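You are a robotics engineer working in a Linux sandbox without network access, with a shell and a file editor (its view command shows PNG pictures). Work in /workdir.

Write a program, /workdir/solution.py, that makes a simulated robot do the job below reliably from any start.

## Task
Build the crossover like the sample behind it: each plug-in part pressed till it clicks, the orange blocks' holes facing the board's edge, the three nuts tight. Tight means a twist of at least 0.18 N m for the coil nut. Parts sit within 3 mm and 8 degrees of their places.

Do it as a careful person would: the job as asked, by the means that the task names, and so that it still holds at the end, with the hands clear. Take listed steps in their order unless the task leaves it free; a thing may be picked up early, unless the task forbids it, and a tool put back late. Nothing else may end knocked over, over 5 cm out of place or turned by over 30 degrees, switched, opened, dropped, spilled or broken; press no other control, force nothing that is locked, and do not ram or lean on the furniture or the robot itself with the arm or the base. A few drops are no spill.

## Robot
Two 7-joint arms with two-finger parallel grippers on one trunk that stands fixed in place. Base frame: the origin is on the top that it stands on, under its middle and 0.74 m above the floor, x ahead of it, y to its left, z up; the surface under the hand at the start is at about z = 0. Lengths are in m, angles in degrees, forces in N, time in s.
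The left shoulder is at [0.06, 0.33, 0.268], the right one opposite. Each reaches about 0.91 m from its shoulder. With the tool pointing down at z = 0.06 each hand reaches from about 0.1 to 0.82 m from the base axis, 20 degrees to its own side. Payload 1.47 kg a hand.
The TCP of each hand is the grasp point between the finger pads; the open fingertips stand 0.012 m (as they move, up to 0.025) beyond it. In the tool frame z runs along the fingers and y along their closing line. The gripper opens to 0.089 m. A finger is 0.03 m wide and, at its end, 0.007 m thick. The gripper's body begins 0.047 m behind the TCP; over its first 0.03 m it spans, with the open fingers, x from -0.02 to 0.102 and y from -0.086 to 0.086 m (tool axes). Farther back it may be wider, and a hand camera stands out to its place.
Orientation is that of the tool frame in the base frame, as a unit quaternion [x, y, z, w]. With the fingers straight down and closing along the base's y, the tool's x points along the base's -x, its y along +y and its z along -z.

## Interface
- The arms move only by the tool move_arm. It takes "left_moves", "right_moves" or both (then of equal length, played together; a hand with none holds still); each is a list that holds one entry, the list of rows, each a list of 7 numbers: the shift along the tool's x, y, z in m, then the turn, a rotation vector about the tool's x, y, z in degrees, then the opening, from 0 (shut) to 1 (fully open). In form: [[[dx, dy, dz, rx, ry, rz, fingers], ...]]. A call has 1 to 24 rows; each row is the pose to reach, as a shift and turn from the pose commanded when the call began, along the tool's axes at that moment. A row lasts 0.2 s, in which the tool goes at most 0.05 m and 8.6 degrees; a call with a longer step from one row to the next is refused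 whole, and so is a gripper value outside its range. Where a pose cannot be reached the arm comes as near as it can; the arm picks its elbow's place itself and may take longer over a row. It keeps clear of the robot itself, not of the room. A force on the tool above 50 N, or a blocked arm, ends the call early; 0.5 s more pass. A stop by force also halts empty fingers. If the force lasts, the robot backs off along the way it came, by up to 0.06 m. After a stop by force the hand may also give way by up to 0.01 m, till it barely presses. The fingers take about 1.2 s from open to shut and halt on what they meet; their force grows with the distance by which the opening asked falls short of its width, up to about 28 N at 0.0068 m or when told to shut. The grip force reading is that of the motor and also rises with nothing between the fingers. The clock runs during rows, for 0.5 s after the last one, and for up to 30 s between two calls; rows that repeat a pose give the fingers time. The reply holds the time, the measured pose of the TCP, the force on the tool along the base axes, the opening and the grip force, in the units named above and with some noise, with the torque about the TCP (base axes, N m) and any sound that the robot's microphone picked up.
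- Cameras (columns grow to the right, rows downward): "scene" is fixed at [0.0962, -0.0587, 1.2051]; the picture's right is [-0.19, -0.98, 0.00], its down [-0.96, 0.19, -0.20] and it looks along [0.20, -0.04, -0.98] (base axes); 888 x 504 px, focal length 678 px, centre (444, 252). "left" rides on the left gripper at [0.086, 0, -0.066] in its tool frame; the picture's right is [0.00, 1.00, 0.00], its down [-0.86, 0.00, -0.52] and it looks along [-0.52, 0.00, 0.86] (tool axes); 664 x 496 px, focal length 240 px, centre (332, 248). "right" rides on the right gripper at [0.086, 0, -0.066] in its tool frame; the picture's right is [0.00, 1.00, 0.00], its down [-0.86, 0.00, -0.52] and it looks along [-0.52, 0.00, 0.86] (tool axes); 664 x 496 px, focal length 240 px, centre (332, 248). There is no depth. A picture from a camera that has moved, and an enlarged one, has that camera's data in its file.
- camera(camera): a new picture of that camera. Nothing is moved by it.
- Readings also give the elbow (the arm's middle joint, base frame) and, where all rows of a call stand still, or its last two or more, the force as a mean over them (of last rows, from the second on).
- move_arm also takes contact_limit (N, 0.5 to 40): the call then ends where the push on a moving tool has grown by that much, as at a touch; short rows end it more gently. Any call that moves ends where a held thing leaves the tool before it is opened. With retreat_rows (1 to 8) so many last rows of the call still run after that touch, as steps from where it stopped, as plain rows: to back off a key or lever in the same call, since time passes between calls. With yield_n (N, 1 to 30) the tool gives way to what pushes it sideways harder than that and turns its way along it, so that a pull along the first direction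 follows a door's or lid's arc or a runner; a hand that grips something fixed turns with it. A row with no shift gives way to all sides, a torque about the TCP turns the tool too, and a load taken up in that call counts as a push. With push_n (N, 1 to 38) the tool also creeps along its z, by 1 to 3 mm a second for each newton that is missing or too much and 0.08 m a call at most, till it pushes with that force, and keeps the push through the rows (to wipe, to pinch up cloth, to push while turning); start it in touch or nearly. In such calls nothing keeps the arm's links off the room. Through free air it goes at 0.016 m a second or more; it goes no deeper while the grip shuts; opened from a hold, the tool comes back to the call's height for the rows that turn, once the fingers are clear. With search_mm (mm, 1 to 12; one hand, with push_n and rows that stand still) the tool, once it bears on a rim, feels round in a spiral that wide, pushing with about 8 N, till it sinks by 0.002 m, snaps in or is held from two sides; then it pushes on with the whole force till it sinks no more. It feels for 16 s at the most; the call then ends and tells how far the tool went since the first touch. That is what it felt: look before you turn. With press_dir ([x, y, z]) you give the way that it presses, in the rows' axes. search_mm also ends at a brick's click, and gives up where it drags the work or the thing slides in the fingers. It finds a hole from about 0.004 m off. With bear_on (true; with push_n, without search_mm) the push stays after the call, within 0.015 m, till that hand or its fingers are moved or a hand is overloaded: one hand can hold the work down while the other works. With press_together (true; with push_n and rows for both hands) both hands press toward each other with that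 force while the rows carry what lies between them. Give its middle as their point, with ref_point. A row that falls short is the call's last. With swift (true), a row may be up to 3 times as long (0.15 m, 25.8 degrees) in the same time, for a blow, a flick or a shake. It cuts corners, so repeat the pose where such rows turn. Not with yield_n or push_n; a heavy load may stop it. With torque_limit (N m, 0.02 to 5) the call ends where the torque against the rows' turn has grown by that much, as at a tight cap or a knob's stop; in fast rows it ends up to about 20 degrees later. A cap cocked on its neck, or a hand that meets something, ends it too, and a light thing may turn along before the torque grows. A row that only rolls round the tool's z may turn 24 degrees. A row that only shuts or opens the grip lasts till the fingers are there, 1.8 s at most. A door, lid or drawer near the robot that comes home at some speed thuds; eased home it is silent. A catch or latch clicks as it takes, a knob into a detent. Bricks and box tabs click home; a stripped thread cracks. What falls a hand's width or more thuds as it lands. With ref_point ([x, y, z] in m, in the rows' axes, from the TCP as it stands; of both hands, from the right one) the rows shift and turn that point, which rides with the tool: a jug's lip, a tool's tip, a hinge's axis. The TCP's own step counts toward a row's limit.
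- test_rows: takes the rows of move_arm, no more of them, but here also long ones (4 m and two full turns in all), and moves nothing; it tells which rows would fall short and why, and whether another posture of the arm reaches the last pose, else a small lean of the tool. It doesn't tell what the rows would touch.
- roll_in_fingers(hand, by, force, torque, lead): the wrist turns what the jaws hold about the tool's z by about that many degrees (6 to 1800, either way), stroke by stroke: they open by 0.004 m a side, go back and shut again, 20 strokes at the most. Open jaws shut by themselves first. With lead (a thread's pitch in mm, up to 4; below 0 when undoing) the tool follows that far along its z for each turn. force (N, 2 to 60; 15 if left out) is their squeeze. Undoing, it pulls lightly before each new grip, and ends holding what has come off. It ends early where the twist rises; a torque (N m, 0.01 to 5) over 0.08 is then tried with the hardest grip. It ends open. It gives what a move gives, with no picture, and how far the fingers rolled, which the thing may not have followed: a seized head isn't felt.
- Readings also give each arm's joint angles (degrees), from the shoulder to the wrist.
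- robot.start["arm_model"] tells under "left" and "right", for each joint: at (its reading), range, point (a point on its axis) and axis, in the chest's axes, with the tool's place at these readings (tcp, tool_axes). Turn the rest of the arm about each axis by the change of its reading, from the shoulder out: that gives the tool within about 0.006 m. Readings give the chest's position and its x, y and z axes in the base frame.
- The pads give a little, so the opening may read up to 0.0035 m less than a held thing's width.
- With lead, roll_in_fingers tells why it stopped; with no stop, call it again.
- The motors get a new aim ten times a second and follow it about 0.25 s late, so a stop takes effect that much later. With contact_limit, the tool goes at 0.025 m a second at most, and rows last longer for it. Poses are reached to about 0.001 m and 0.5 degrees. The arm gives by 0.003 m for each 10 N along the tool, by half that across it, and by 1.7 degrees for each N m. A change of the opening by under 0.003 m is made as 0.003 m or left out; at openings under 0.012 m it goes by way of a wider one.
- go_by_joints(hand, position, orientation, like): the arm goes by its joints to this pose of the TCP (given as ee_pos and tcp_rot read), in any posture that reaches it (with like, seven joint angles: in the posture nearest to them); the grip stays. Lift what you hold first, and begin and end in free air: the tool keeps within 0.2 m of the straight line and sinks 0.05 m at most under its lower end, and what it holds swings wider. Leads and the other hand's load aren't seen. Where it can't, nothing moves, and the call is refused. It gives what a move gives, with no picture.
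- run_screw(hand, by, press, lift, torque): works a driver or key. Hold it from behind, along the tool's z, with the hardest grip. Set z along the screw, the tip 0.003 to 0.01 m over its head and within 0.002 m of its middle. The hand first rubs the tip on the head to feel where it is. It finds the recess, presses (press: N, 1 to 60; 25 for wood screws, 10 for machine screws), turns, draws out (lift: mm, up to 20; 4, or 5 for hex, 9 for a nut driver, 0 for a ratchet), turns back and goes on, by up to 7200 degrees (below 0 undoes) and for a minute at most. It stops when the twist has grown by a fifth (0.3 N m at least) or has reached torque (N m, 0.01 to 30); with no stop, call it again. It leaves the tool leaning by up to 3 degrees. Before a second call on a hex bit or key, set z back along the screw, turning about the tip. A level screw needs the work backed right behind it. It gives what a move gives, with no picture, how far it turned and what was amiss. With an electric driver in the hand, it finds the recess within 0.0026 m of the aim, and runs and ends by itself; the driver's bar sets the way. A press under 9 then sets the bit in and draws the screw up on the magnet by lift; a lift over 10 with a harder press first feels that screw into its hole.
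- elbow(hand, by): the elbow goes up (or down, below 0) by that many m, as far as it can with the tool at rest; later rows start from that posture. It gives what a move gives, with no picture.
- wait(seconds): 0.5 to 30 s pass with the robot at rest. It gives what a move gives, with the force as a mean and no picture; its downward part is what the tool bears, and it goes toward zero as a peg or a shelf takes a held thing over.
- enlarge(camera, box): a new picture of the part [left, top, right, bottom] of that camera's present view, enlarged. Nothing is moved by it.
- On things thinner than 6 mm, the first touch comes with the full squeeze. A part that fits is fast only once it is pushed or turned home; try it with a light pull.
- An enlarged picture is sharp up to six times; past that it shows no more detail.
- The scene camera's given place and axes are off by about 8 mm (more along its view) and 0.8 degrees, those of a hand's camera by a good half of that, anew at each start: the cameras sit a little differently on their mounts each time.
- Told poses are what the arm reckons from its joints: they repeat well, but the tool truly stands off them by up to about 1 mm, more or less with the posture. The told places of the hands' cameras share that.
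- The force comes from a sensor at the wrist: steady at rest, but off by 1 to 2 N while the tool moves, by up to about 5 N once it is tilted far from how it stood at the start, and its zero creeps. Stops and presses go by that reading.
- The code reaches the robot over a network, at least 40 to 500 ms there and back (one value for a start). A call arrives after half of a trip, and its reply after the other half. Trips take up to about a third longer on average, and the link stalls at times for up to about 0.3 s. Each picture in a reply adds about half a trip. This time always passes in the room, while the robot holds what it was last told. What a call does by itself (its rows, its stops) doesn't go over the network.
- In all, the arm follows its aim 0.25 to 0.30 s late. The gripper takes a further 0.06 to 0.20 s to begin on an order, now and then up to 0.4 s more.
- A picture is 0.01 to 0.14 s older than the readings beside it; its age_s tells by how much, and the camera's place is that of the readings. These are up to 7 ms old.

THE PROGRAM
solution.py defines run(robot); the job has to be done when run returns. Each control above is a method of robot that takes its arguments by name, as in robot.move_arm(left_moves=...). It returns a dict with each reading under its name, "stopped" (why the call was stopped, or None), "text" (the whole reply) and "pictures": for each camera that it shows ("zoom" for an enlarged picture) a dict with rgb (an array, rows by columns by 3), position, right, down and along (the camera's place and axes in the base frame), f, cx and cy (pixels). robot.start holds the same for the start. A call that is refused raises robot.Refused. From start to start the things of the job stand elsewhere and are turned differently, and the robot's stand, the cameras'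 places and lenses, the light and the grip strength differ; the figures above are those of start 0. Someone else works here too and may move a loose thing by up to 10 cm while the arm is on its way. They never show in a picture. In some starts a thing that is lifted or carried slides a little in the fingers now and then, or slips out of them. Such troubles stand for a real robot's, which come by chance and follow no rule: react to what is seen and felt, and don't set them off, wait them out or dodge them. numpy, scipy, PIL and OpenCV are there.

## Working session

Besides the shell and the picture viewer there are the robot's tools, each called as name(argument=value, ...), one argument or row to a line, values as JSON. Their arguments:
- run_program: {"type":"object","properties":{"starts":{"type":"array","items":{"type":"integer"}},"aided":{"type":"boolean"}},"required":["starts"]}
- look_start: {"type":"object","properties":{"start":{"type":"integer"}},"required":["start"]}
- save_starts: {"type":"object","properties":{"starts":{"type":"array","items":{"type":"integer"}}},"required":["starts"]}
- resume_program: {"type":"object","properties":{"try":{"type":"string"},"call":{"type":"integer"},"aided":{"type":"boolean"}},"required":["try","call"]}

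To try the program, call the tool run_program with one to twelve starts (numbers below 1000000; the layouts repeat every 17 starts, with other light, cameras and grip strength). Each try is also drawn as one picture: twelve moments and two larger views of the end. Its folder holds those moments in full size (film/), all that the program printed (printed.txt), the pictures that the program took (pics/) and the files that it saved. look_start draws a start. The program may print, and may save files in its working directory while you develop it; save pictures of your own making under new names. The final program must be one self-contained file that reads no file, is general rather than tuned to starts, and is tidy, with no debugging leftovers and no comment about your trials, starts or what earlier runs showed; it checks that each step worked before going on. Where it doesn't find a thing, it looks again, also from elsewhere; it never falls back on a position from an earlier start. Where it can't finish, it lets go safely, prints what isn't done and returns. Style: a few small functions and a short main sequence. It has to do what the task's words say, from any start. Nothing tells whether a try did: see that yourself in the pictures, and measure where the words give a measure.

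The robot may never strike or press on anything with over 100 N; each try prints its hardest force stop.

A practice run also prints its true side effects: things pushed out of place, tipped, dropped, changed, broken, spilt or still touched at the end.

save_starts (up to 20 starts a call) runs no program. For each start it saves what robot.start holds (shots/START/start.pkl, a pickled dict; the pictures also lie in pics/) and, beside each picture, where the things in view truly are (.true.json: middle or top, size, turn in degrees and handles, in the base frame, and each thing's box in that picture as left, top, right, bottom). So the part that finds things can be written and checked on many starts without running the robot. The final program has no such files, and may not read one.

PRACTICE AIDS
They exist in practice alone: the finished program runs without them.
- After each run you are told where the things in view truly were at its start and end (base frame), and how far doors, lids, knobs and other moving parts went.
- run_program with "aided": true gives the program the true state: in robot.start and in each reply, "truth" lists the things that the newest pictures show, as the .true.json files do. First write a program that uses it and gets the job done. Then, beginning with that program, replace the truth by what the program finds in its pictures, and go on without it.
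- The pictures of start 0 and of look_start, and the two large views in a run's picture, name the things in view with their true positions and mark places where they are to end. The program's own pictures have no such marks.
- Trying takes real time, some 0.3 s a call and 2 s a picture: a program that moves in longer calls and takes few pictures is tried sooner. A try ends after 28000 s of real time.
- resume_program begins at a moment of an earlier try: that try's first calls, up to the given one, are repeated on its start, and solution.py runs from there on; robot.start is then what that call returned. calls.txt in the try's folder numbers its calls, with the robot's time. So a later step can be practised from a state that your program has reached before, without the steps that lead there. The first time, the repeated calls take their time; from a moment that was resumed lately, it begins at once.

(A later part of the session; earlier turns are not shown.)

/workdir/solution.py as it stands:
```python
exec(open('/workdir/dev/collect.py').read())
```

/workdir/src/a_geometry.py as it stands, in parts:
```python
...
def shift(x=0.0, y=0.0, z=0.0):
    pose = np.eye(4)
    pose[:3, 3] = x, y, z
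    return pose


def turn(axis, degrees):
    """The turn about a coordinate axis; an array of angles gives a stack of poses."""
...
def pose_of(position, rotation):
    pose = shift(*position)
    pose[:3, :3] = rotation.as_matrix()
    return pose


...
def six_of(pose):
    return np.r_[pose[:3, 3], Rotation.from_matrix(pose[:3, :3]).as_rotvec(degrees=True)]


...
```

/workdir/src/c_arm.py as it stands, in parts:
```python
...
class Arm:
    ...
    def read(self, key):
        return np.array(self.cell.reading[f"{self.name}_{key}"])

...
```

run_program(
  starts=[18,19,23,27,30,31,32],
  aided=true,
)

```text
start 18: the program ran to its end; ended at 166 s after 118 calls; force stops 0; side effects: none; picture: runs/017_start18/film.png
truly, at the start (base frame, m): crossover board middle [0.3, -0.1, 0.026], turned -90.0 degrees; large coil middle [0.136, 0.165, 0.016], turned -169.0 degrees; medium coil middle [0.461, -0.064, 0.014], turned -72.0 degrees; small coil middle [0.141, -0.031, 0.011], turned 171.0 degrees; coil nut middle [0.472, 0.046, 0.009], turned 90.0 degrees; coil nut middle [0.304, 0.097, 0.009], turned -6.0 degrees; coil nut middle [0.349, 0.107, 0.009], turned -78.0 degrees; round capacitor middle [0.298, -0.514, 0.013], turned -31.0 degrees; round capacitor middle [0.334, -0.299, 0.013], turned -10.0 degrees; film capacitor middle [0.218, -0.431, 0.009], turned 170.0 degrees; film capacitor middle [0.145, -0.105, 0.007], turned 14.0 degrees; power resistor middle [0.144, -0.449, 0.006], turned -141.0 degrees; power resistor middle [0.494, 0.148, 0.006], turned -172.0 degrees; terminal block middle [0.226, -0.306, 0.011], turned -102.0 degrees; terminal block middle [0.434, -0.338, 0.011], turned -103.0 degrees; terminal block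 middle [0.271, -0.452, 0.008], turned -76.0 degrees
truly, at the end (base frame, m): crossover board middle [0.3, -0.1, 0.026], turned -90.0 degrees; large coil middle [0.136, 0.165, 0.016], turned -169.0 degrees; medium coil middle [0.461, -0.064, 0.014], turned -72.0 degrees; small coil middle [0.141, -0.031, 0.011], turned 171.0 degrees; coil nut middle [0.472, 0.046, 0.009], turned 90.0 degrees; coil nut middle [0.304, 0.097, 0.009], turned -6.0 degrees; coil nut middle [0.349, 0.107, 0.009], turned -78.0 degrees; round capacitor middle [0.298, -0.514, 0.013], turned -31.0 degrees; round capacitor middle [0.334, -0.299, 0.013], turned -10.0 degrees; film capacitor middle [0.218, -0.431, 0.009], turned 170.0 degrees; film capacitor middle [0.145, -0.105, 0.007], turned 14.0 degrees; power resistor middle [0.144, -0.449, 0.006], turned -141.0 degrees; power resistor middle [0.494, 0.148, 0.006], turned -172.0 degrees; terminal block middle [0.226, -0.306, 0.011], turned -102.0 degrees; terminal block middle [0.434, -0.338, 0.011], turned -103.0 degrees; terminal block middle [0.271, -0.452, 0.008], turned -76.0 degrees

start 19: the program ran to its end; ended at 166 s after 105 calls; force stops 0; side effects: none; picture: runs/017_start19/film.png
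truly, at the start (base frame, m): crossover board middle [0.3, -0.2, 0.026], turned -90.0 degrees; large coil middle [0.324, 0.221, 0.016], turned 96.0 degrees; medium coil middle [0.285, 0.05, 0.014], turned 26.0 degrees; small coil middle [0.601, 0.125, 0.011], turned 54.0 degrees; coil nut middle [0.352, -0.002, 0.009], turned -114.0 degrees; coil nut middle [0.406, -0.001, 0.009], turned -15.0 degrees; coil nut middle [0.418, 0.072, 0.009], turned -176.0 degrees; round capacitor middle [0.104, -0.506, 0.013], turned -50.0 degrees; round capacitor middle [0.158, -0.168, 0.013], turned -137.0 degrees; film capacitor middle [0.492, -0.529, 0.009], turned 43.0 degrees; film capacitor middle [0.52, -0.421, 0.007], turned -166.0 degrees; power resistor middle [0.425, -0.456, 0.006], turned -132.0 degrees; power resistor middle [0.153, 0.043, 0.006], turned 146.0 degrees; terminal block middle [0.243, -0.47, 0.008], turned -144.0 degrees; terminal block middle [0.358, -0.409, 0.008], turned -28.0 degrees; terminal block middle [0.272, -0.55, 0.011], turned -42.0 degrees
truly, at the end (base frame, m): crossover board middle [0.3, -0.2, 0.026], turned -90.0 degrees; large coil middle [0.324, 0.221, 0.016], turned 96.0 degrees; medium coil middle [0.285, 0.05, 0.014], turned 26.0 degrees; small coil middle [0.601, 0.125, 0.011], turned 54.0 degrees; coil nut middle [0.352, -0.002, 0.009], turned -114.0 degrees; coil nut middle [0.406, -0.001, 0.009], turned -15.0 degrees; coil nut middle [0.418, 0.072, 0.009], turned -176.0 degrees; round capacitor middle [0.104, -0.506, 0.013], turned -50.0 degrees; round capacitor middle [0.158, -0.168, 0.013], turned -137.0 degrees; film capacitor middle [0.492, -0.529, 0.009], turned 43.0 degrees; film capacitor middle [0.52, -0.421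, 0.007], turned -166.0 degrees; power resistor middle [0.425, -0.456, 0.006], turned -132.0 degrees; power resistor middle [0.153, 0.043, 0.006], turned 146.0 degrees; terminal block middle [0.243, -0.47, 0.008], turned -144.0 degrees; terminal block middle [0.358, -0.409, 0.008], turned -28.0 degrees; terminal block middle [0.272, -0.55, 0.011], turned -42.0 degrees

start 23: the program ran to its end; ended at 166 s after 106 calls; force stops 0; side effects: none; picture: runs/017_start23/film.png
truly, at the start (base frame, m): crossover board middle [0.263, -0.093, 0.026], turned -170.0 degrees; large coil middle [0.603, 0.138, 0.016], turned 66.0 degrees; medium coil middle [0.332, 0.183, 0.014], turned 165.0 degrees; small coil middle [0.077, 0.206, 0.011], turned 13.0 degrees; coil nut middle [0.328, 0.093, 0.009], turned 51.0 degrees; coil nut middle [0.5, 0.146, 0.009], turned -129.0 degrees; coil nut middle [0.348, 0.271, 0.009], turned -86.0 degrees; round capacitor middle [0.372, -0.251, 0.013], turned 100.0 degrees; round capacitor middle [0.233, -0.253, 0.013], turned -15.0 degrees; film capacitor middle [0.44, -0.302, 0.009], turned -1.0 degrees; film capacitor middle [0.506, -0.384, 0.007], turned 64.0 degrees; power resistor middle [0.372, -0.539, 0.006], turned 15.0 degrees; power resistor middle [0.229, 0.143, 0.006], turned 172.0 degrees; terminal block middle [0.307, -0.262, 0.011], turned -122.0 degrees; terminal block middle [0.406, -0.393, 0.011], turned -114.0 degrees; terminal block middle [0.347, -0.349, 0.008], turned 142.0 degrees
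truly, at the end (base frame, m): crossover board middle [0.263, -0.093, 0.026], turned -170.0 degrees; large coil middle [0.603, 0.138, 0.016], turned 66.0 degrees; medium coil middle [0.332, 0.183, 0.014], turned 165.0 degrees; small coil middle [0.077, 0.206, 0.011], turned 13.0 degrees; coil nut middle [0.328, 0.093, 0.009], turned 51.0 degrees; coil nut middle [0.5, 0.146, 0.009], turned -129.0 degrees; coil nut middle [0.348, 0.271, 0.009], turned -86.0 degrees; round capacitor middle [0.372, -0.251, 0.013], turned 100.0 degrees; round capacitor middle [0.233, -0.253, 0.013], turned -15.0 degrees; film capacitor middle [0.44, -0.302, 0.009], turned -1.0 degrees; film capacitor middle [0.506, -0.384, 0.007], turned 64.0 degrees; power resistor middle [0.229, 0.143, 0.006], turned 172.0 degrees; terminal block middle [0.307, -0.262, 0.011], turned -122.0 degrees; terminal block middle [0.406, -0.393, 0.011], turned -114.0 degrees; terminal block middle [0.347, -0.349, 0.008], turned 142.0 degrees; sample crossover middle [0.583, -0.084, 0.082], turned -88.0 degrees

start 27: the program ran to its end; ended at 158 s after 106 calls; force stops 0; side effects: none; picture: runs/017_start27/film.png
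truly, at the start (base frame, m): crossover board middle [0.308, 0.036, 0.026], turned 97.0 degrees; large coil middle [0.189, 0.39, 0.016], turned -83.0 degrees; medium coil middle [0.09, 0.189, 0.014], turned 151.0 degrees; small coil middle [0.494, 0.458, 0.011], turned -163.0 degrees; coil nut middle [0.316, 0.281, 0.009], turned -7.0 degrees; coil nut middle [0.318, 0.356, 0.009], turned -122.0 degrees; coil nut middle [0.422, 0.302, 0.009], turned 41.0 degrees; round capacitor middle [0.574, -0.265, 0.013], turned -96.0 degrees; round capacitor middle [0.246, -0.237, 0.013], turned -85.0 degrees; film capacitor middle [0.129, -0.029, 0.009], turned 63.0 degrees; film capacitor middle [0.426, -0.357, 0.007], turned 23.0 degrees; power resistor middle [0.38, -0.285, 0.006], turned -33.0 degrees; power resistor middle [0.42, 0.361, 0.006], turned 5.0 degrees; terminal block middle [0.349, -0.159, 0.008], turned -58.0 degrees; terminal block middle [0.293, -0.341, 0.011], turned -32.0 degrees; sample crossover middle [0.579, -0.053, 0.082], turned -95.0 degrees
truly, at the end (base frame, m): crossover board middle [0.308, 0.036, 0.026], turned 97.0 degrees; large coil middle [0.189, 0.39, 0.016], turned -83.0 degrees; medium coil middle [0.09, 0.189, 0.014], turned 151.0 degrees; small coil middle [0.494, 0.458, 0.011], turned -163.0 degrees; coil nut middle [0.316, 0.281, 0.009], turned -7.0 degrees; coil nut middle [0.318, 0.356, 0.009], turned -122.0 degrees; coil nut middle [0.422, 0.302, 0.009], turned 41.0 degrees; round capacitor middle [0.574, -0.265, 0.013], turned -96.0 degrees; round capacitor middle [0.246, -0.237, 0.013], turned -85.0 degrees; film capacitor middle [0.129, -0.029, 0.009], turned 63.0 degrees; film capacitor middle [0.426, -0.357, 0.007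], turned 23.0 degrees; power resistor middle [0.38, -0.285, 0.006], turned -33.0 degrees; power resistor middle [0.42, 0.361, 0.006], turned 5.0 degrees; terminal block middle [0.159, -0.159, 0.011], turned -99.0 degrees; terminal block middle [0.349, -0.159, 0.008], turned -58.0 degrees; terminal block middle [0.293, -0.341, 0.011], turned -32.0 degrees

start 30: the program ran to its end; ended at 149 s after 101 calls; force stops 0; side effects: none; picture: runs/017_start30/film.png
truly, at the start (base frame, m): crossover board middle [0.266, -0.284, 0.026], turned -95.0 degrees; large coil middle [0.527, -0.015, 0.016], turned 13.0 degrees; medium coil middle [0.266, 0.031, 0.014], turned -38.0 degrees; small coil middle [0.195, -0.004, 0.011], turned 6.0 degrees; coil nut middle [0.433, -0.159, 0.009], turned -111.0 degrees; coil nut middle [0.555, -0.088, 0.009], turned 92.0 degrees; coil nut middle [0.412, 0.155, 0.009], turned 174.0 degrees; round capacitor middle [0.423, -0.264, 0.013], turned -130.0 degrees; round capacitor middle [0.093, -0.435, 0.013], turned -174.0 degrees; film capacitor middle [0.408, -0.548, 0.009], turned 23.0 degrees; film capacitor middle [0.337, -0.659, 0.007], turned 6.0 degrees; power resistor middle [0.068, -0.562, 0.006], turned -154.0 degrees; power resistor middle [0.105, -0.192, 0.006], turned 134.0 degrees; terminal block middle [0.146, -0.482, 0.011], turned -123.0 degrees; terminal block middle [0.338, -0.543, 0.011], turned -138.0 degrees; terminal block middle [0.211, -0.64, 0.011], turned -104.0 degrees
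truly, at the end (base frame, m): crossover board middle [0.266, -0.284, 0.026], turned -95.0 degrees; large coil middle [0.527, -0.015, 0.016], turned 13.0 degrees; medium coil middle [0.266, 0.031, 0.014], turned -38.0 degrees; small coil middle [0.195, -0.004, 0.011], turned 6.0 degrees; coil nut middle [0.433, -0.159, 0.009], turned -111.0 degrees; coil nut middle [0.555, -0.088, 0.009], turned 92.0 degrees; coil nut middle [0.412, 0.155, 0.009], turned 174.0 degrees; round capacitor middle [0.423, -0.264, 0.013], turned -130.0 degrees; round capacitor middle [0.093, -0.435, 0.013], turned -174.0 degrees; film capacitor middle [0.408, -0.548, 0.009], turned 23.0 degrees; film capacitor middle [0.337, -0.659, 0.007], turned 6.0 degrees; power resistor middle [0.068, -0.562, 0.006], turned -154.0 degrees; power resistor middle [0.105, -0.192, 0.006], turned 134.0 degrees; terminal block middle [0.146, -0.482, 0.011], turned -123.0 degrees; terminal block middle [0.338, -0.543, 0.011], turned -138.0 degrees; terminal block middle [0.211, -0.64, 0.011], turned -104.0 degrees

start 31: the program ran to its end; ended at 209 s after 143 calls; force stops 0; side effects: none; picture: runs/017_start31/film.png
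truly, at the start (base frame, m): crossover board middle [0.247, -0.051, 0.026], turned -89.0 degrees; large coil middle [0.395, 0.362, 0.016], turned -160.0 degrees; medium coil middle [0.157, 0.161, 0.014], turned 45.0 degrees; small coil middle [0.411, 0.053, 0.011], turned 54.0 degrees; coil nut middle [0.378, 0.134, 0.009], turned -158.0 degrees; coil nut middle [0.36, 0.215, 0.009], turned -70.0 degrees; coil nut middle [0.444, 0.167, 0.009], turned -83.0 degrees; round capacitor middle [0.403, -0.109, 0.013], turned -16.0 degrees; round capacitor middle [0.196, -0.34, 0.013], turned 102.0 degrees; film capacitor middle [0.302, -0.519, 0.009], turned -30.0 degrees; film capacitor middle [0.324, -0.434, 0.007], turned 32.0 degrees; power resistor middle [0.068, -0.08, 0.006], turned -140.0 degrees; terminal block middle [0.107, -0.143, 0.008], turned 148.0 degrees; terminal block middle [0.242, -0.343, 0.011], turned -94.0 degrees; terminal block middle [0.322, -0.297, 0.011], turned -33.0 degrees; level link middle [0.078, -0.421, 0.007], turned -40.0 degrees
truly, at the end (base frame, m): crossover board middle [0.247, -0.051, 0.026], turned -89.0 degrees; large coil middle [0.395, 0.362, 0.016], turned -160.0 degrees; medium coil middle [0.157, 0.161, 0.014], turned 45.0 degrees; small coil middle [0.411, 0.053, 0.011], turned 54.0 degrees; coil nut middle [0.378, 0.134, 0.009], turned -158.0 degrees; coil nut middle [0.36, 0.215, 0.009], turned -70.0 degrees; coil nut middle [0.444, 0.167, 0.009], turned -83.0 degrees; round capacitor middle [0.403, -0.109, 0.013], turned -16.0 degrees; round capacitor middle [0.196, -0.34, 0.013], turned 102.0 degrees; film capacitor middle [0.302, -0.519, 0.009], turned -30.0 degrees; film capacitor middle [0.324, -0.434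, 0.007], turned 32.0 degrees; power resistor middle [0.077, -0.259, 0.006], turned 7.0 degrees; terminal block middle [0.242, -0.343, 0.011], turned -94.0 degrees; terminal block middle [0.322, -0.297, 0.011], turned -33.0 degrees; level link middle [0.078, -0.421, 0.007], turned -40.0 degrees; sample crossover middle [0.585, -0.149, 0.082], turned -81.0 degrees

start 32: the program ran to its end; ended at 154 s after 109 calls; force stops 0; side effects: none; picture: runs/017_start32/film.png
truly, at the start (base frame, m): crossover board middle [0.272, 0.083, 0.026], turned -98.0 degrees; large coil middle [0.296, 0.475, 0.016], turned -115.0 degrees; medium coil middle [0.564, 0.325, 0.014], turned -54.0 degrees; small coil middle [0.087, 0.226, 0.011], turned -112.0 degrees; coil nut middle [0.355, 0.304, 0.009], turned -98.0 degrees; coil nut middle [0.417, 0.373, 0.009], turned -32.0 degrees; coil nut middle [0.497, 0.385, 0.009], turned 73.0 degrees; round capacitor middle [0.403, -0.201, 0.013], turned 3.0 degrees; round capacitor middle [0.429, 0.064, 0.013], turned 110.0 degrees; film capacitor middle [0.319, -0.332, 0.009], turned 51.0 degrees; film capacitor middle [0.454, -0.248, 0.007], turned -179.0 degrees; power resistor middle [0.506, -0.339, 0.006], turned -88.0 degrees; power resistor middle [0.547, 0.224, 0.006], turned 163.0 degrees; terminal block middle [0.327, -0.13, 0.011], turned -66.0 degrees; terminal block middle [0.449, -0.115, 0.008], turned -155.0 degrees; terminal block middle [0.136, -0.208, 0.008], turned -30.0 degrees
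truly, at the end (base frame, m): crossover board middle [0.272, 0.083, 0.026], turned -98.0 degrees; large coil middle [0.296, 0.475, 0.016], turned -115.0 degrees; medium coil middle [0.564, 0.325, 0.014], turned -54.0 degrees; small coil middle [0.087, 0.226, 0.011], turned -112.0 degrees; coil nut middle [0.355, 0.304, 0.009], turned -98.0 degrees; coil nut middle [0.417, 0.373, 0.009], turned -32.0 degrees; coil nut middle [0.497, 0.385, 0.009], turned 73.0 degrees; round capacitor middle [0.403, -0.201, 0.013], turned 3.0 degrees; round capacitor middle [0.429, 0.064, 0.013], turned 110.0 degrees; film capacitor middle [0.319, -0.332, 0.009], turned 51.0 degrees; film capacitor middle [0.454, -0.248, 0.007], turned -179.0 degrees; power resistor middle [0.506, -0.339, 0.006], turned -88.0 degrees; power resistor middle [0.547, 0.224, 0.006], turned 163.0 degrees; terminal block middle [0.327, -0.13, 0.011], turned -66.0 degrees; terminal block middle [0.449, -0.115, 0.008], turned -155.0 degrees; terminal block middle [0.136, -0.208, 0.008], turned -30.0 degrees
```

```bash
cd /workdir; ls -d --full-time -l runs/017*/solution.py | cut -c40-; grep -h "trouble" runs/017*/log.txt; cat runs/017*/log.txt | grep go_by | awk '{ s=$0; sub(/.*\] \[/,"",s); gsub(/[^0-9 ]/," ",s); n=split(s,a," "); m=0; for(i=1;i<=n;i++) if(a[i]>m) m=a[i]; if(m>12) print }'; cat runs/017*/log.txt | grep -c go_by
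```

```text
14:39:25.243677584 +0000 runs/017_start18/solution.py
14:39:10.123063213 +0000 runs/017_start19/solution.py
14:39:27.823463632 +0000 runs/017_start23/solution.py
14:39:29.107043363 +0000 runs/017_start27/solution.py
14:39:09.677472537 +0000 runs/017_start30/solution.py
14:39:10.776951053 +0000 runs/017_start31/solution.py
14:39:11.125408140 +0000 runs/017_start32/solution.py
trouble the arm refused every way
trouble the arm refused every way
trouble found no free way for the arm
go_by_joints 99.1 0.7 [ 25.   2.   5.  98. -15.  76.  78.] [-16.   0.  17.  -0.  -1.   0.   0.] None
go_by_joints 65.0 1.8 [  69.    2.  -32.  135.    2.   43. -144.] [-15.  -0.  15.   0.  -1.  -0.   1.] None
go_by_joints 152.1 1.5 [-14. -53.  14. 138. -21.   9.  99.] [  57.   24.  -13.  -24.  120.  -63. -132.] None
go_by_joints 94.5 1.1 [ 70.  -2. -13. 136. -11.  38.  45.] [-22.   0.  21.  -0.   2.   0.  -2.] None
go_by_joints 121.8 0.8 [10.  1. -1. 98. -4. 76. 91.] [-13.   0.  13.  -0.  -0.   0.   0.] None
go_by_joints 71.3 1.9 [ -13.  -66.   13.  159.  -21.    6. -140.] [ -14.   11.    6.  -29. -142.  -28.  146.] None
go_by_joints 74.7 1.4 [  -9.  -86.   36.  167.  -38.   32. -145.] [ 34.  19. -16.  -4. -34.  31.  23.] None
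go_by_joints 174.1 1.1 [ 122.  -91.  -38.  159.   21.   13. -125.] [-72.  35.  27.  -7.  72.  64. -40.] None
go_by_joints 175.8 0.8 [  76.  -90.  -42.  166.   33.   75. -107.] [-29.  22.  15.  -4.  20.  24. -22.] None
go_by_joints 111.2 1.0 [ 11.   4.  -4.  86.  -9.  91. 130.] [-14.  -0.  15.   0.  -1.  -0.   0.] None
475
```

```bash
cd /workdir
cat > dev/data.py <<'E'
import pickle,glob,numpy as np
RUNS=sorted(glob.glob('/workdir/runs/01[57]_start*'))
def load(r): return pickle.load(open(r+'/out.pkl','rb'))
def kind_of(t):
    n=t['name'];s=t['size']
    if 'film' in n: return 'yellow' if s[0]>.03 else 'red'
    return {'coil nut':'nut','power resistor':'resistor','terminal block':'block','level link':'link','round capacitor':'round'}.get(n,n)
E
cat > dev/t8.py <<'E'
import sys;sys.path.insert(0,'/workdir/dev')
from data import *
import cv2,collections
K=collections.defaultdict(list)
for r in RUNS:
    for d in load(r)['shots']:
        if 'zoom' in d:
            k=kind_of(d['tag']);k='coil' if 'coil' in k else k
            im=d['zoom']['rgb'][...,::-1];h,w=im.shape[:2];m=int(h*(.45 if k=='coil' else .33))
            K[k].append(cv2.resize(im[h//2-m:h//2+m,w//2-m:w//2+m],(150,150),interpolation=cv2.INTER_AREA))
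rows=[]
for k,v in K.items():
    print(k,len(v))
    for part in ([v[::2],v[1::2]] if k in('resistor','block') else [v[::max(1,len(v)//12)]]):
        part=(part+[part[0]*0]*12)[:12];rows.append(np.hstack(part))
cv2.imwrite('view/a.png',np.vstack(rows))
E
python3 dev/t8.py
```

```text
resistor 13
nut 23
coil 20
round 16
link 4
block 25
red 7
yellow 7
```

View /workdir/view/a.png

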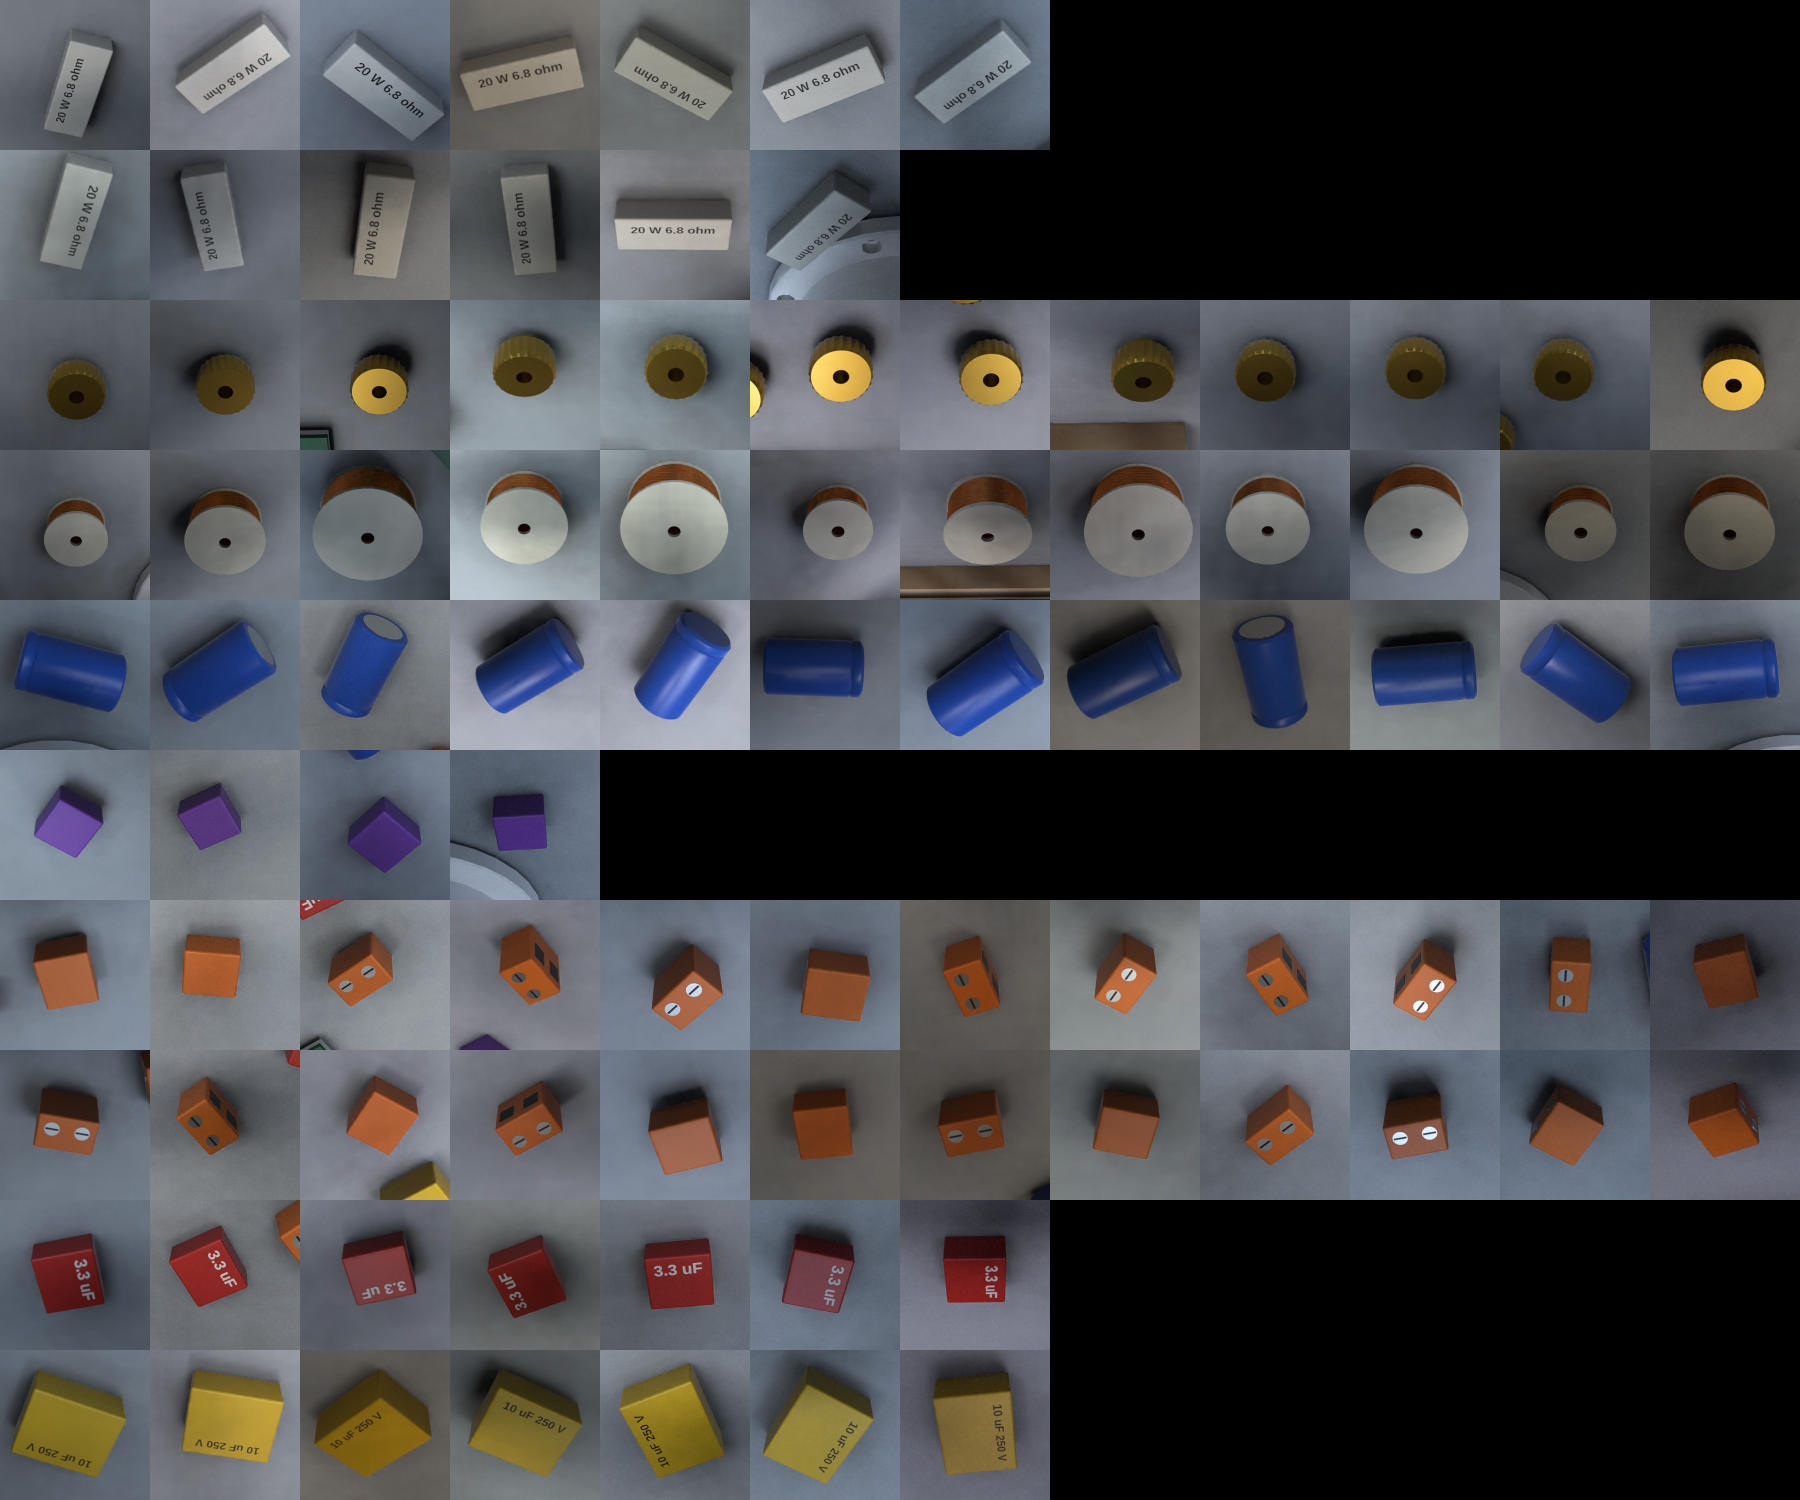

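```bash
cd /workdir && cat > dev/t8.py <<'E'
import sys;sys.path.insert(0,'/workdir/dev')
from data import *
import cv2,collections
R=[]
for r in RUNS:
    n=0
    for d in load(r)['shots']:
        if 'zoom' in d:
            k=kind_of(d['tag'])
            if k=='resistor' or (k=='small coil' and r[-1] in '7031'):
                im=d['zoom']['rgb'];h,w=im.shape[:2];m=int(h*.4)
                a=cv2.resize(im[h//2-m:h//2+m,w//2-m:w//2+m].astype('f4'),(200,200),interpolation=cv2.INTER_AREA)
                L=np.log(a+4);L-=np.median(L.reshape(-1,3),0)
                g=lambda x:np.repeat(np.clip(x,0,255)[...,None],3,2)
                R.append(np.vstack([np.clip(np.exp(L)*120,0,255)[...,::-1],g(128+800*((L[...,0]+L[...,1])/2-L[...,2]))]).astype('u1'))
R=(R+[R[0]*0]*18)[:18]
cv2.imwrite('view/a.png',np.vstack([np.hstack(R[:9]),np.hstack(R[9:])]))
E
python3 dev/t8.py
```

```text
(no output)
```

View /workdir/view/a.png

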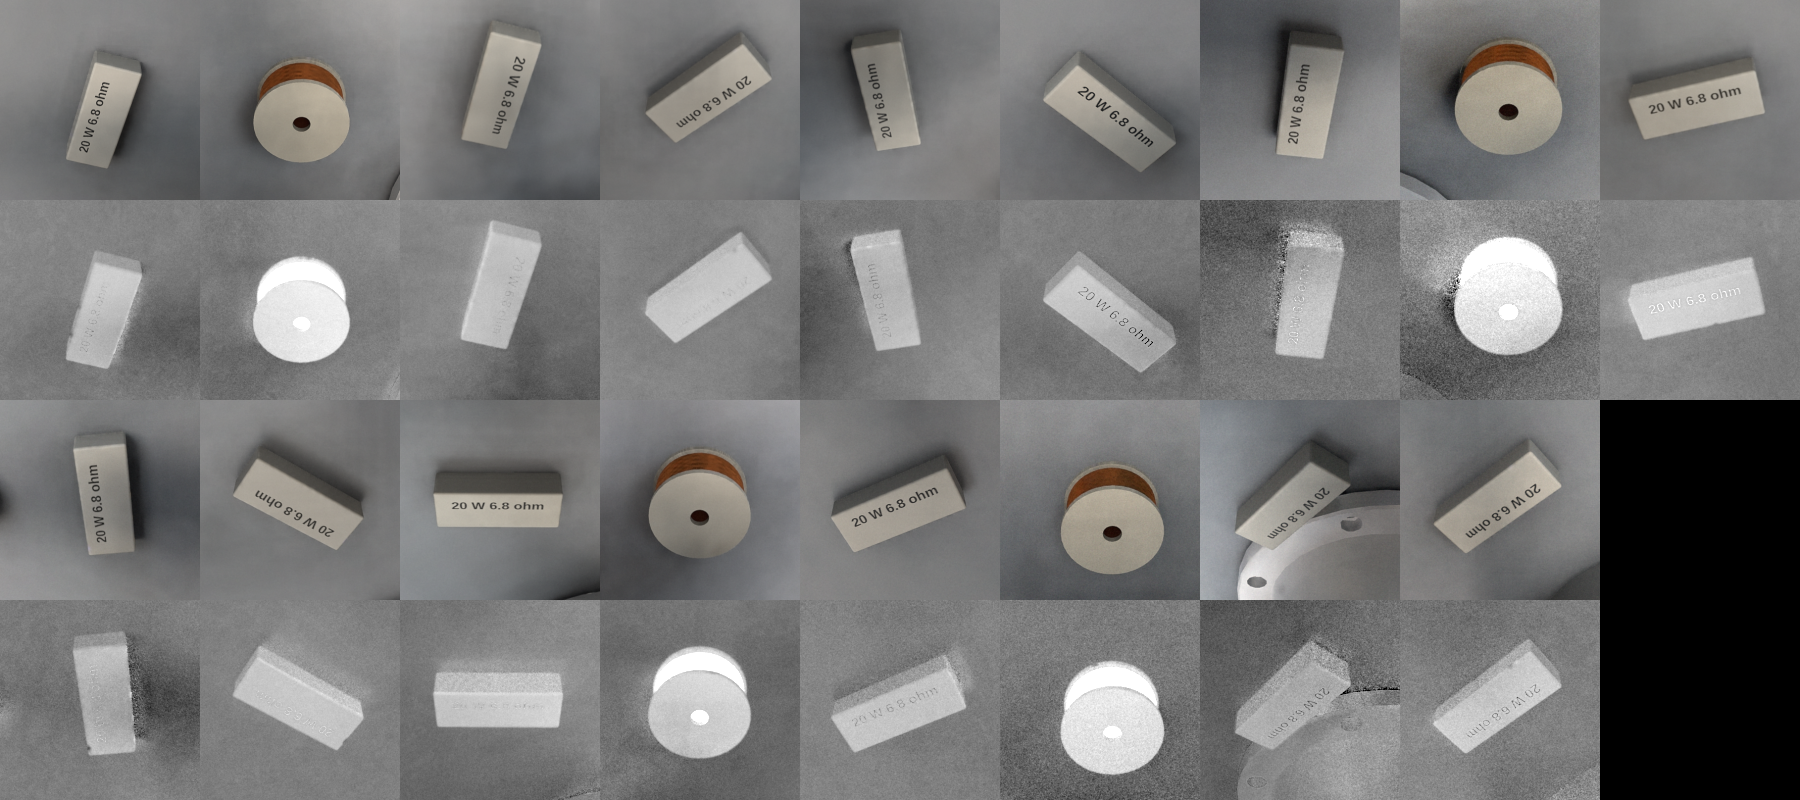

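```bash
cd /workdir && cat > dev/t9.py <<'E'
import sys;sys.path.insert(0,'/workdir/dev')
from data import *
import cv2,collections
exec(open('/workdir/src/a_geometry.py').read())
np.set_printoptions(precision=2,suppress=True,linewidth=200)
plot=np.full((800,800,3),255,'u1');K=collections.defaultdict(list)
col=dict(nut=(0,100,130),yellow=(0,210,230),red=(0,0,255),block=(0,130,255),link=(200,0,150),round=(255,50,0),resistor=(120,120,120),coil=(0,0,0))
for r in RUNS:
    D=load(r);rel=[];wb=collections.defaultdict(list)
    for d in D['shots']:
        p=d['pic'];h=d['hand'];T=pose_of(1000*np.array(d['reading'][h+'_ee_pos']),Rotation.from_quat(d['reading'][h+'_tcp_rot']))
        C=np.eye(4);C[:3]=np.c_[p['right'],p['down'],p['along'],1000*np.array(p['position'])];rel.append((inv(T)@C)[:3,3])
        tr=d['truth'];tr=tr['things'] if isinstance(tr,dict) else tr
        for t in tr or []:
            if 'sample' in t['name']: K['s'].append(t)
        if 'zoom' in d:
            k=kind_of(d['tag']);k='coil' if 'coil' in k else k
            a=cv2.GaussianBlur(d['zoom']['rgb'].astype('f4'),(0,0),1.5);L=np.log(a+4);bg=np.median(L.reshape(-1,3),0);L-=bg
            wb[h].append([bg[0]-bg[1],(bg[0]+bg[1])/2-bg[2],bg[1]])
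            c=np.dstack([L[...,0]-L[...,1],(L[...,0]+L[...,1])/2-L[...,2]])[170:330:3,250:410:3].reshape(-1,2)
            for u,v in c[::5]: cv2.circle(plot,(int(300+u*220),int(450-v*200)),1,col[k],-1)
    print(r[-2:],np.mean(rel,0),np.std(rel,0),[(np.mean(v,0),np.std(v,0)) for v in wb.values()])
for a in range(0,360,10): cv2.line(plot,(300,450),(int(300+880*np.cos(np.radians(a))),int(450-800*np.sin(np.radians(a)))),(200,200,200) if a%30 else (100,100,100))
for q in (.25,.5,1): cv2.ellipse(plot,(300,450),(int(220*q),int(200*q)),0,0,360,(0,160,0))
cv2.imwrite('view/a.png',plot);print(K['s'][:1])
E
python3 dev/t9.py | sed 's/array//g'
```

```text
17 [ 86.32  -0.09 -65.51] [0.58 0.74 0.69] [(([-0.05, -0.08,  4.57], dtype=float32), ([0.01, 0.02, 0.06], dtype=float32)), (([-0.08, -0.14,  4.71], dtype=float32), ([0.02, 0.02, 0.14], dtype=float32))]
28 [ 86.52   0.12 -65.71] [0.43 0.46 0.58] [(([-0.07, -0.07,  4.93], dtype=float32), ([0.  , 0.01, 0.09], dtype=float32)), (([-0.02, -0.05,  4.87], dtype=float32), ([0.02, 0.01, 0.08], dtype=float32))]
18 [ 86.38  -0.06 -65.81] [0.5  0.5  0.47] [(([-0.02, -0.07,  4.67], dtype=float32), ([0.01, 0.02, 0.1 ], dtype=float32)), (([-0.02, -0.07,  4.91], dtype=float32), ([0.01, 0.03, 0.13], dtype=float32))]
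19 [ 86.37   0.04 -65.66] [0.66 0.49 0.43] [(([-0.05, -0.11,  4.57], dtype=float32), ([0.01, 0.01, 0.12], dtype=float32)), (([-0.08, -0.18,  4.78], dtype=float32), ([0.01, 0.03, 0.07], dtype=float32))]
23 [ 86.35  -0.01 -65.6 ] [0.77 0.71 0.54] [(([0.01, 0.02, 4.48], dtype=float32), ([0.01, 0.02, 0.17], dtype=float32)), (([0.04, 0.06, 4.54], dtype=float32), ([0.01, 0.01, 0.06], dtype=float32))]
27 [ 86.47   0.11 -65.72] [0.45 0.47 0.4 ] [(([-0.03, -0.02,  4.67], dtype=float32), ([0.  , 0.01, 0.1 ], dtype=float32)), (([-0.04, -0.03,  4.76], dtype=float32), ([0.01, 0.02, 0.09], dtype=float32))]
30 [ 86.43   0.18 -65.65] [0.65 0.53 0.47] [(([-0.01, -0.04,  4.81], dtype=float32), ([0.  , 0.01, 0.05], dtype=float32)), (([-0.05, -0.1 ,  4.83], dtype=float32), ([0.01, 0.02, 0.1 ], dtype=float32))]
31 [ 86.38   0.06 -65.73] [0.45 0.42 0.41] [(([-0.07, -0.12,  4.7 ], dtype=float32), ([0.  , 0.01, 0.1 ], dtype=float32)), (([-0.1 , -0.17,  4.69], dtype=float32), ([0.01, 0.01, 0.09], dtype=float32))]
32 [ 86.53   0.1  -65.83] [0.51 0.45 0.45] [(([ 0.03, -0.03,  4.77], dtype=float32), ([0.  , 0.01, 0.08], dtype=float32)), (([-0.01, -0.12,  4.5 ], dtype=float32), ([0.02, 0.01, 0.15], dtype=float32))]
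[{'name': 'sample crossover', 'centre': [0.645, -0.188, 0.082], 'size': [0.32, 0.206, 0.164], 'yaw': -106.0, 'tilt': 0, 'foot_top_z': [0.0, 0.164]}]
```

View /workdir/view/a.png

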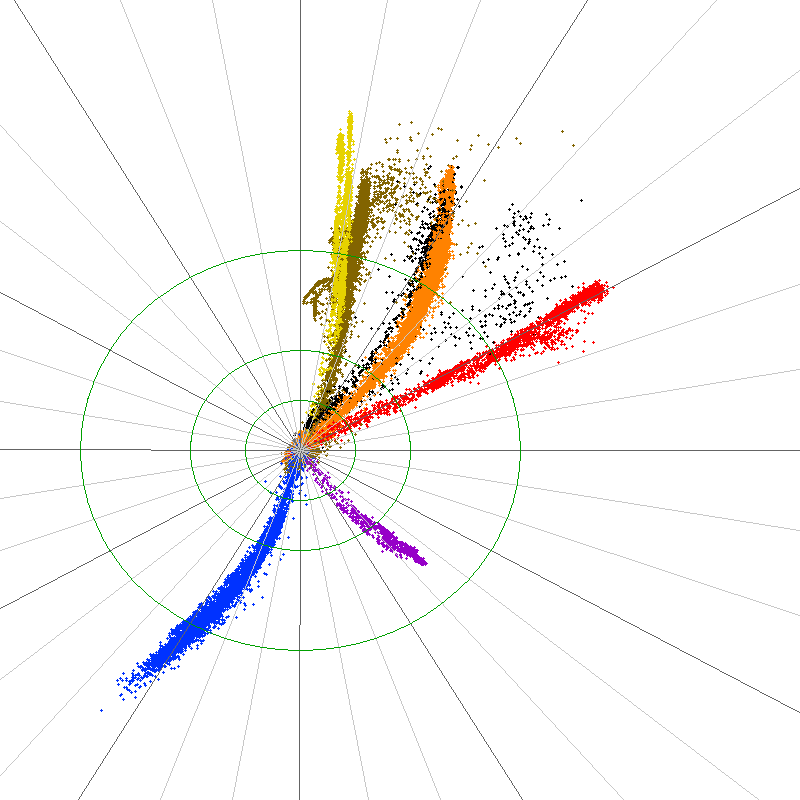

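```bash
cd /workdir && cat > dev/t9.py <<'E'
import sys;sys.path.insert(0,'/workdir/dev')
from data import *
exec(open('/workdir/src/a_geometry.py').read())
np.set_printoptions(precision=2,suppress=True,linewidth=200)
D=load(RUNS[2])
for d in D['shots'][:12]:
    h=d['hand'];T=pose_of(1000*np.array(d['reading'][h+'_ee_pos']),Rotation.from_quat(d['reading'][h+'_tcp_rot']))
    def rel(p):
        C=np.eye(4);C[:3]=np.c_[p['right'],p['down'],p['along'],1000*np.array(p['position'])];return six_of(inv(shift(86,0,-66)@turn('y',-31.22)@turn('z',90))@inv(T)@C)
    print(d['reading']['clock'],rel(d['pic']),rel(d['zoom']) if 'zoom' in d else '',d['pic']['age_s'],d['reading']['text'][:40].split('\n')[0])
print(d['pic']['right'],d['pic']['position'],d['reading'][h+'_tcp_rot'])
E
python3 dev/t9.py; head -8 runs/017_start18/calls.txt; head -4 runs/017_start18/log.txt
```

```text
5.1 [0.58 0.   0.31 0.19 0.07 0.01]  0.03 clock: 5.1
7.0 [ 0.76 -1.45  0.41 -0.07 -0.12 -0.14]  0.041 clock: 7.0
10.2 [ 0.3  -0.3   0.65  0.07 -0.05 -0.06]  0.023 clock: 10.2
13.4 [-0.85 -0.1   0.24  0.15  0.05 -0.01]  0.029 clock: 13.4
15.8 [-0.15 -0.6   0.22  0.06 -0.01 -0.06]  0.026 clock: 15.8
21.9 [-0.23 -0.49  0.8   0.08  0.08 -0.07]  0.031 clock: 21.9
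24.4 [ 0.61 -0.77  0.52  0.01 -0.01 -0.16]  0.041 clock: 24.4
34.4 [-0.9   0.    0.43  0.17  0.11 -0.05]  0.049 clock: 34.4
38.1 [-0.03 -0.89  0.12  0.11  0.06 -0.  ]  0.037 clock: 38.1
40.4 [-0.33 -1.24 -0.26  0.1   0.11 -0.01] [-0.42 -1.15 -0.2   0.08  0.16  0.04] 0.038 clock: 40.4
43.3 [-0.81 -0.29  0.61  0.12  0.14 -0.14] [-0.91 -0.37  0.56  0.13  0.17 -0.17] 0.043 clock: 43.3
47.8 [ 0.63 -0.78  0.18  0.09 -0.03 -0.06] [ 0.63 -0.85  0.11  0.09 -0.01 -0.09] 0.035 clock: 47.8
[0. 1. 0.] [0.33 0.05 0.15] [0.002, 0.991, 0.001, 0.131]
1 3.6 s go_by_joints
2 5.1 s go_by_joints
3 5.2 s camera
4 7.0 s go_by_joints
5 7.2 s camera
6 10.2 s go_by_joints
7 10.4 s camera
8 13.4 s go_by_joints
go_by_joints 3.6 1.5 [  0. -14.   0.  74.   0. 120.   0.] [ 2. -0. -2.  0. -0. -0.  1.] None
go_by_joints 5.1 0.6 [  38.  -16.   -2.  116.   14.  100. -144.] [-0. -0.  0.  0. -0. -0.  0.] None
go_by_joints 7.0 0.8 [  55.   14.    5.  113.    6.   61. -144.] [-2.  0.  3. -0. -1.  0.  1.] None
go_by_joints 10.2 1.2 [ 60.   7.  -0. 126.   8.  39. -36.] [-1.  0.  1. -0. -0. -0.  0.] None
```

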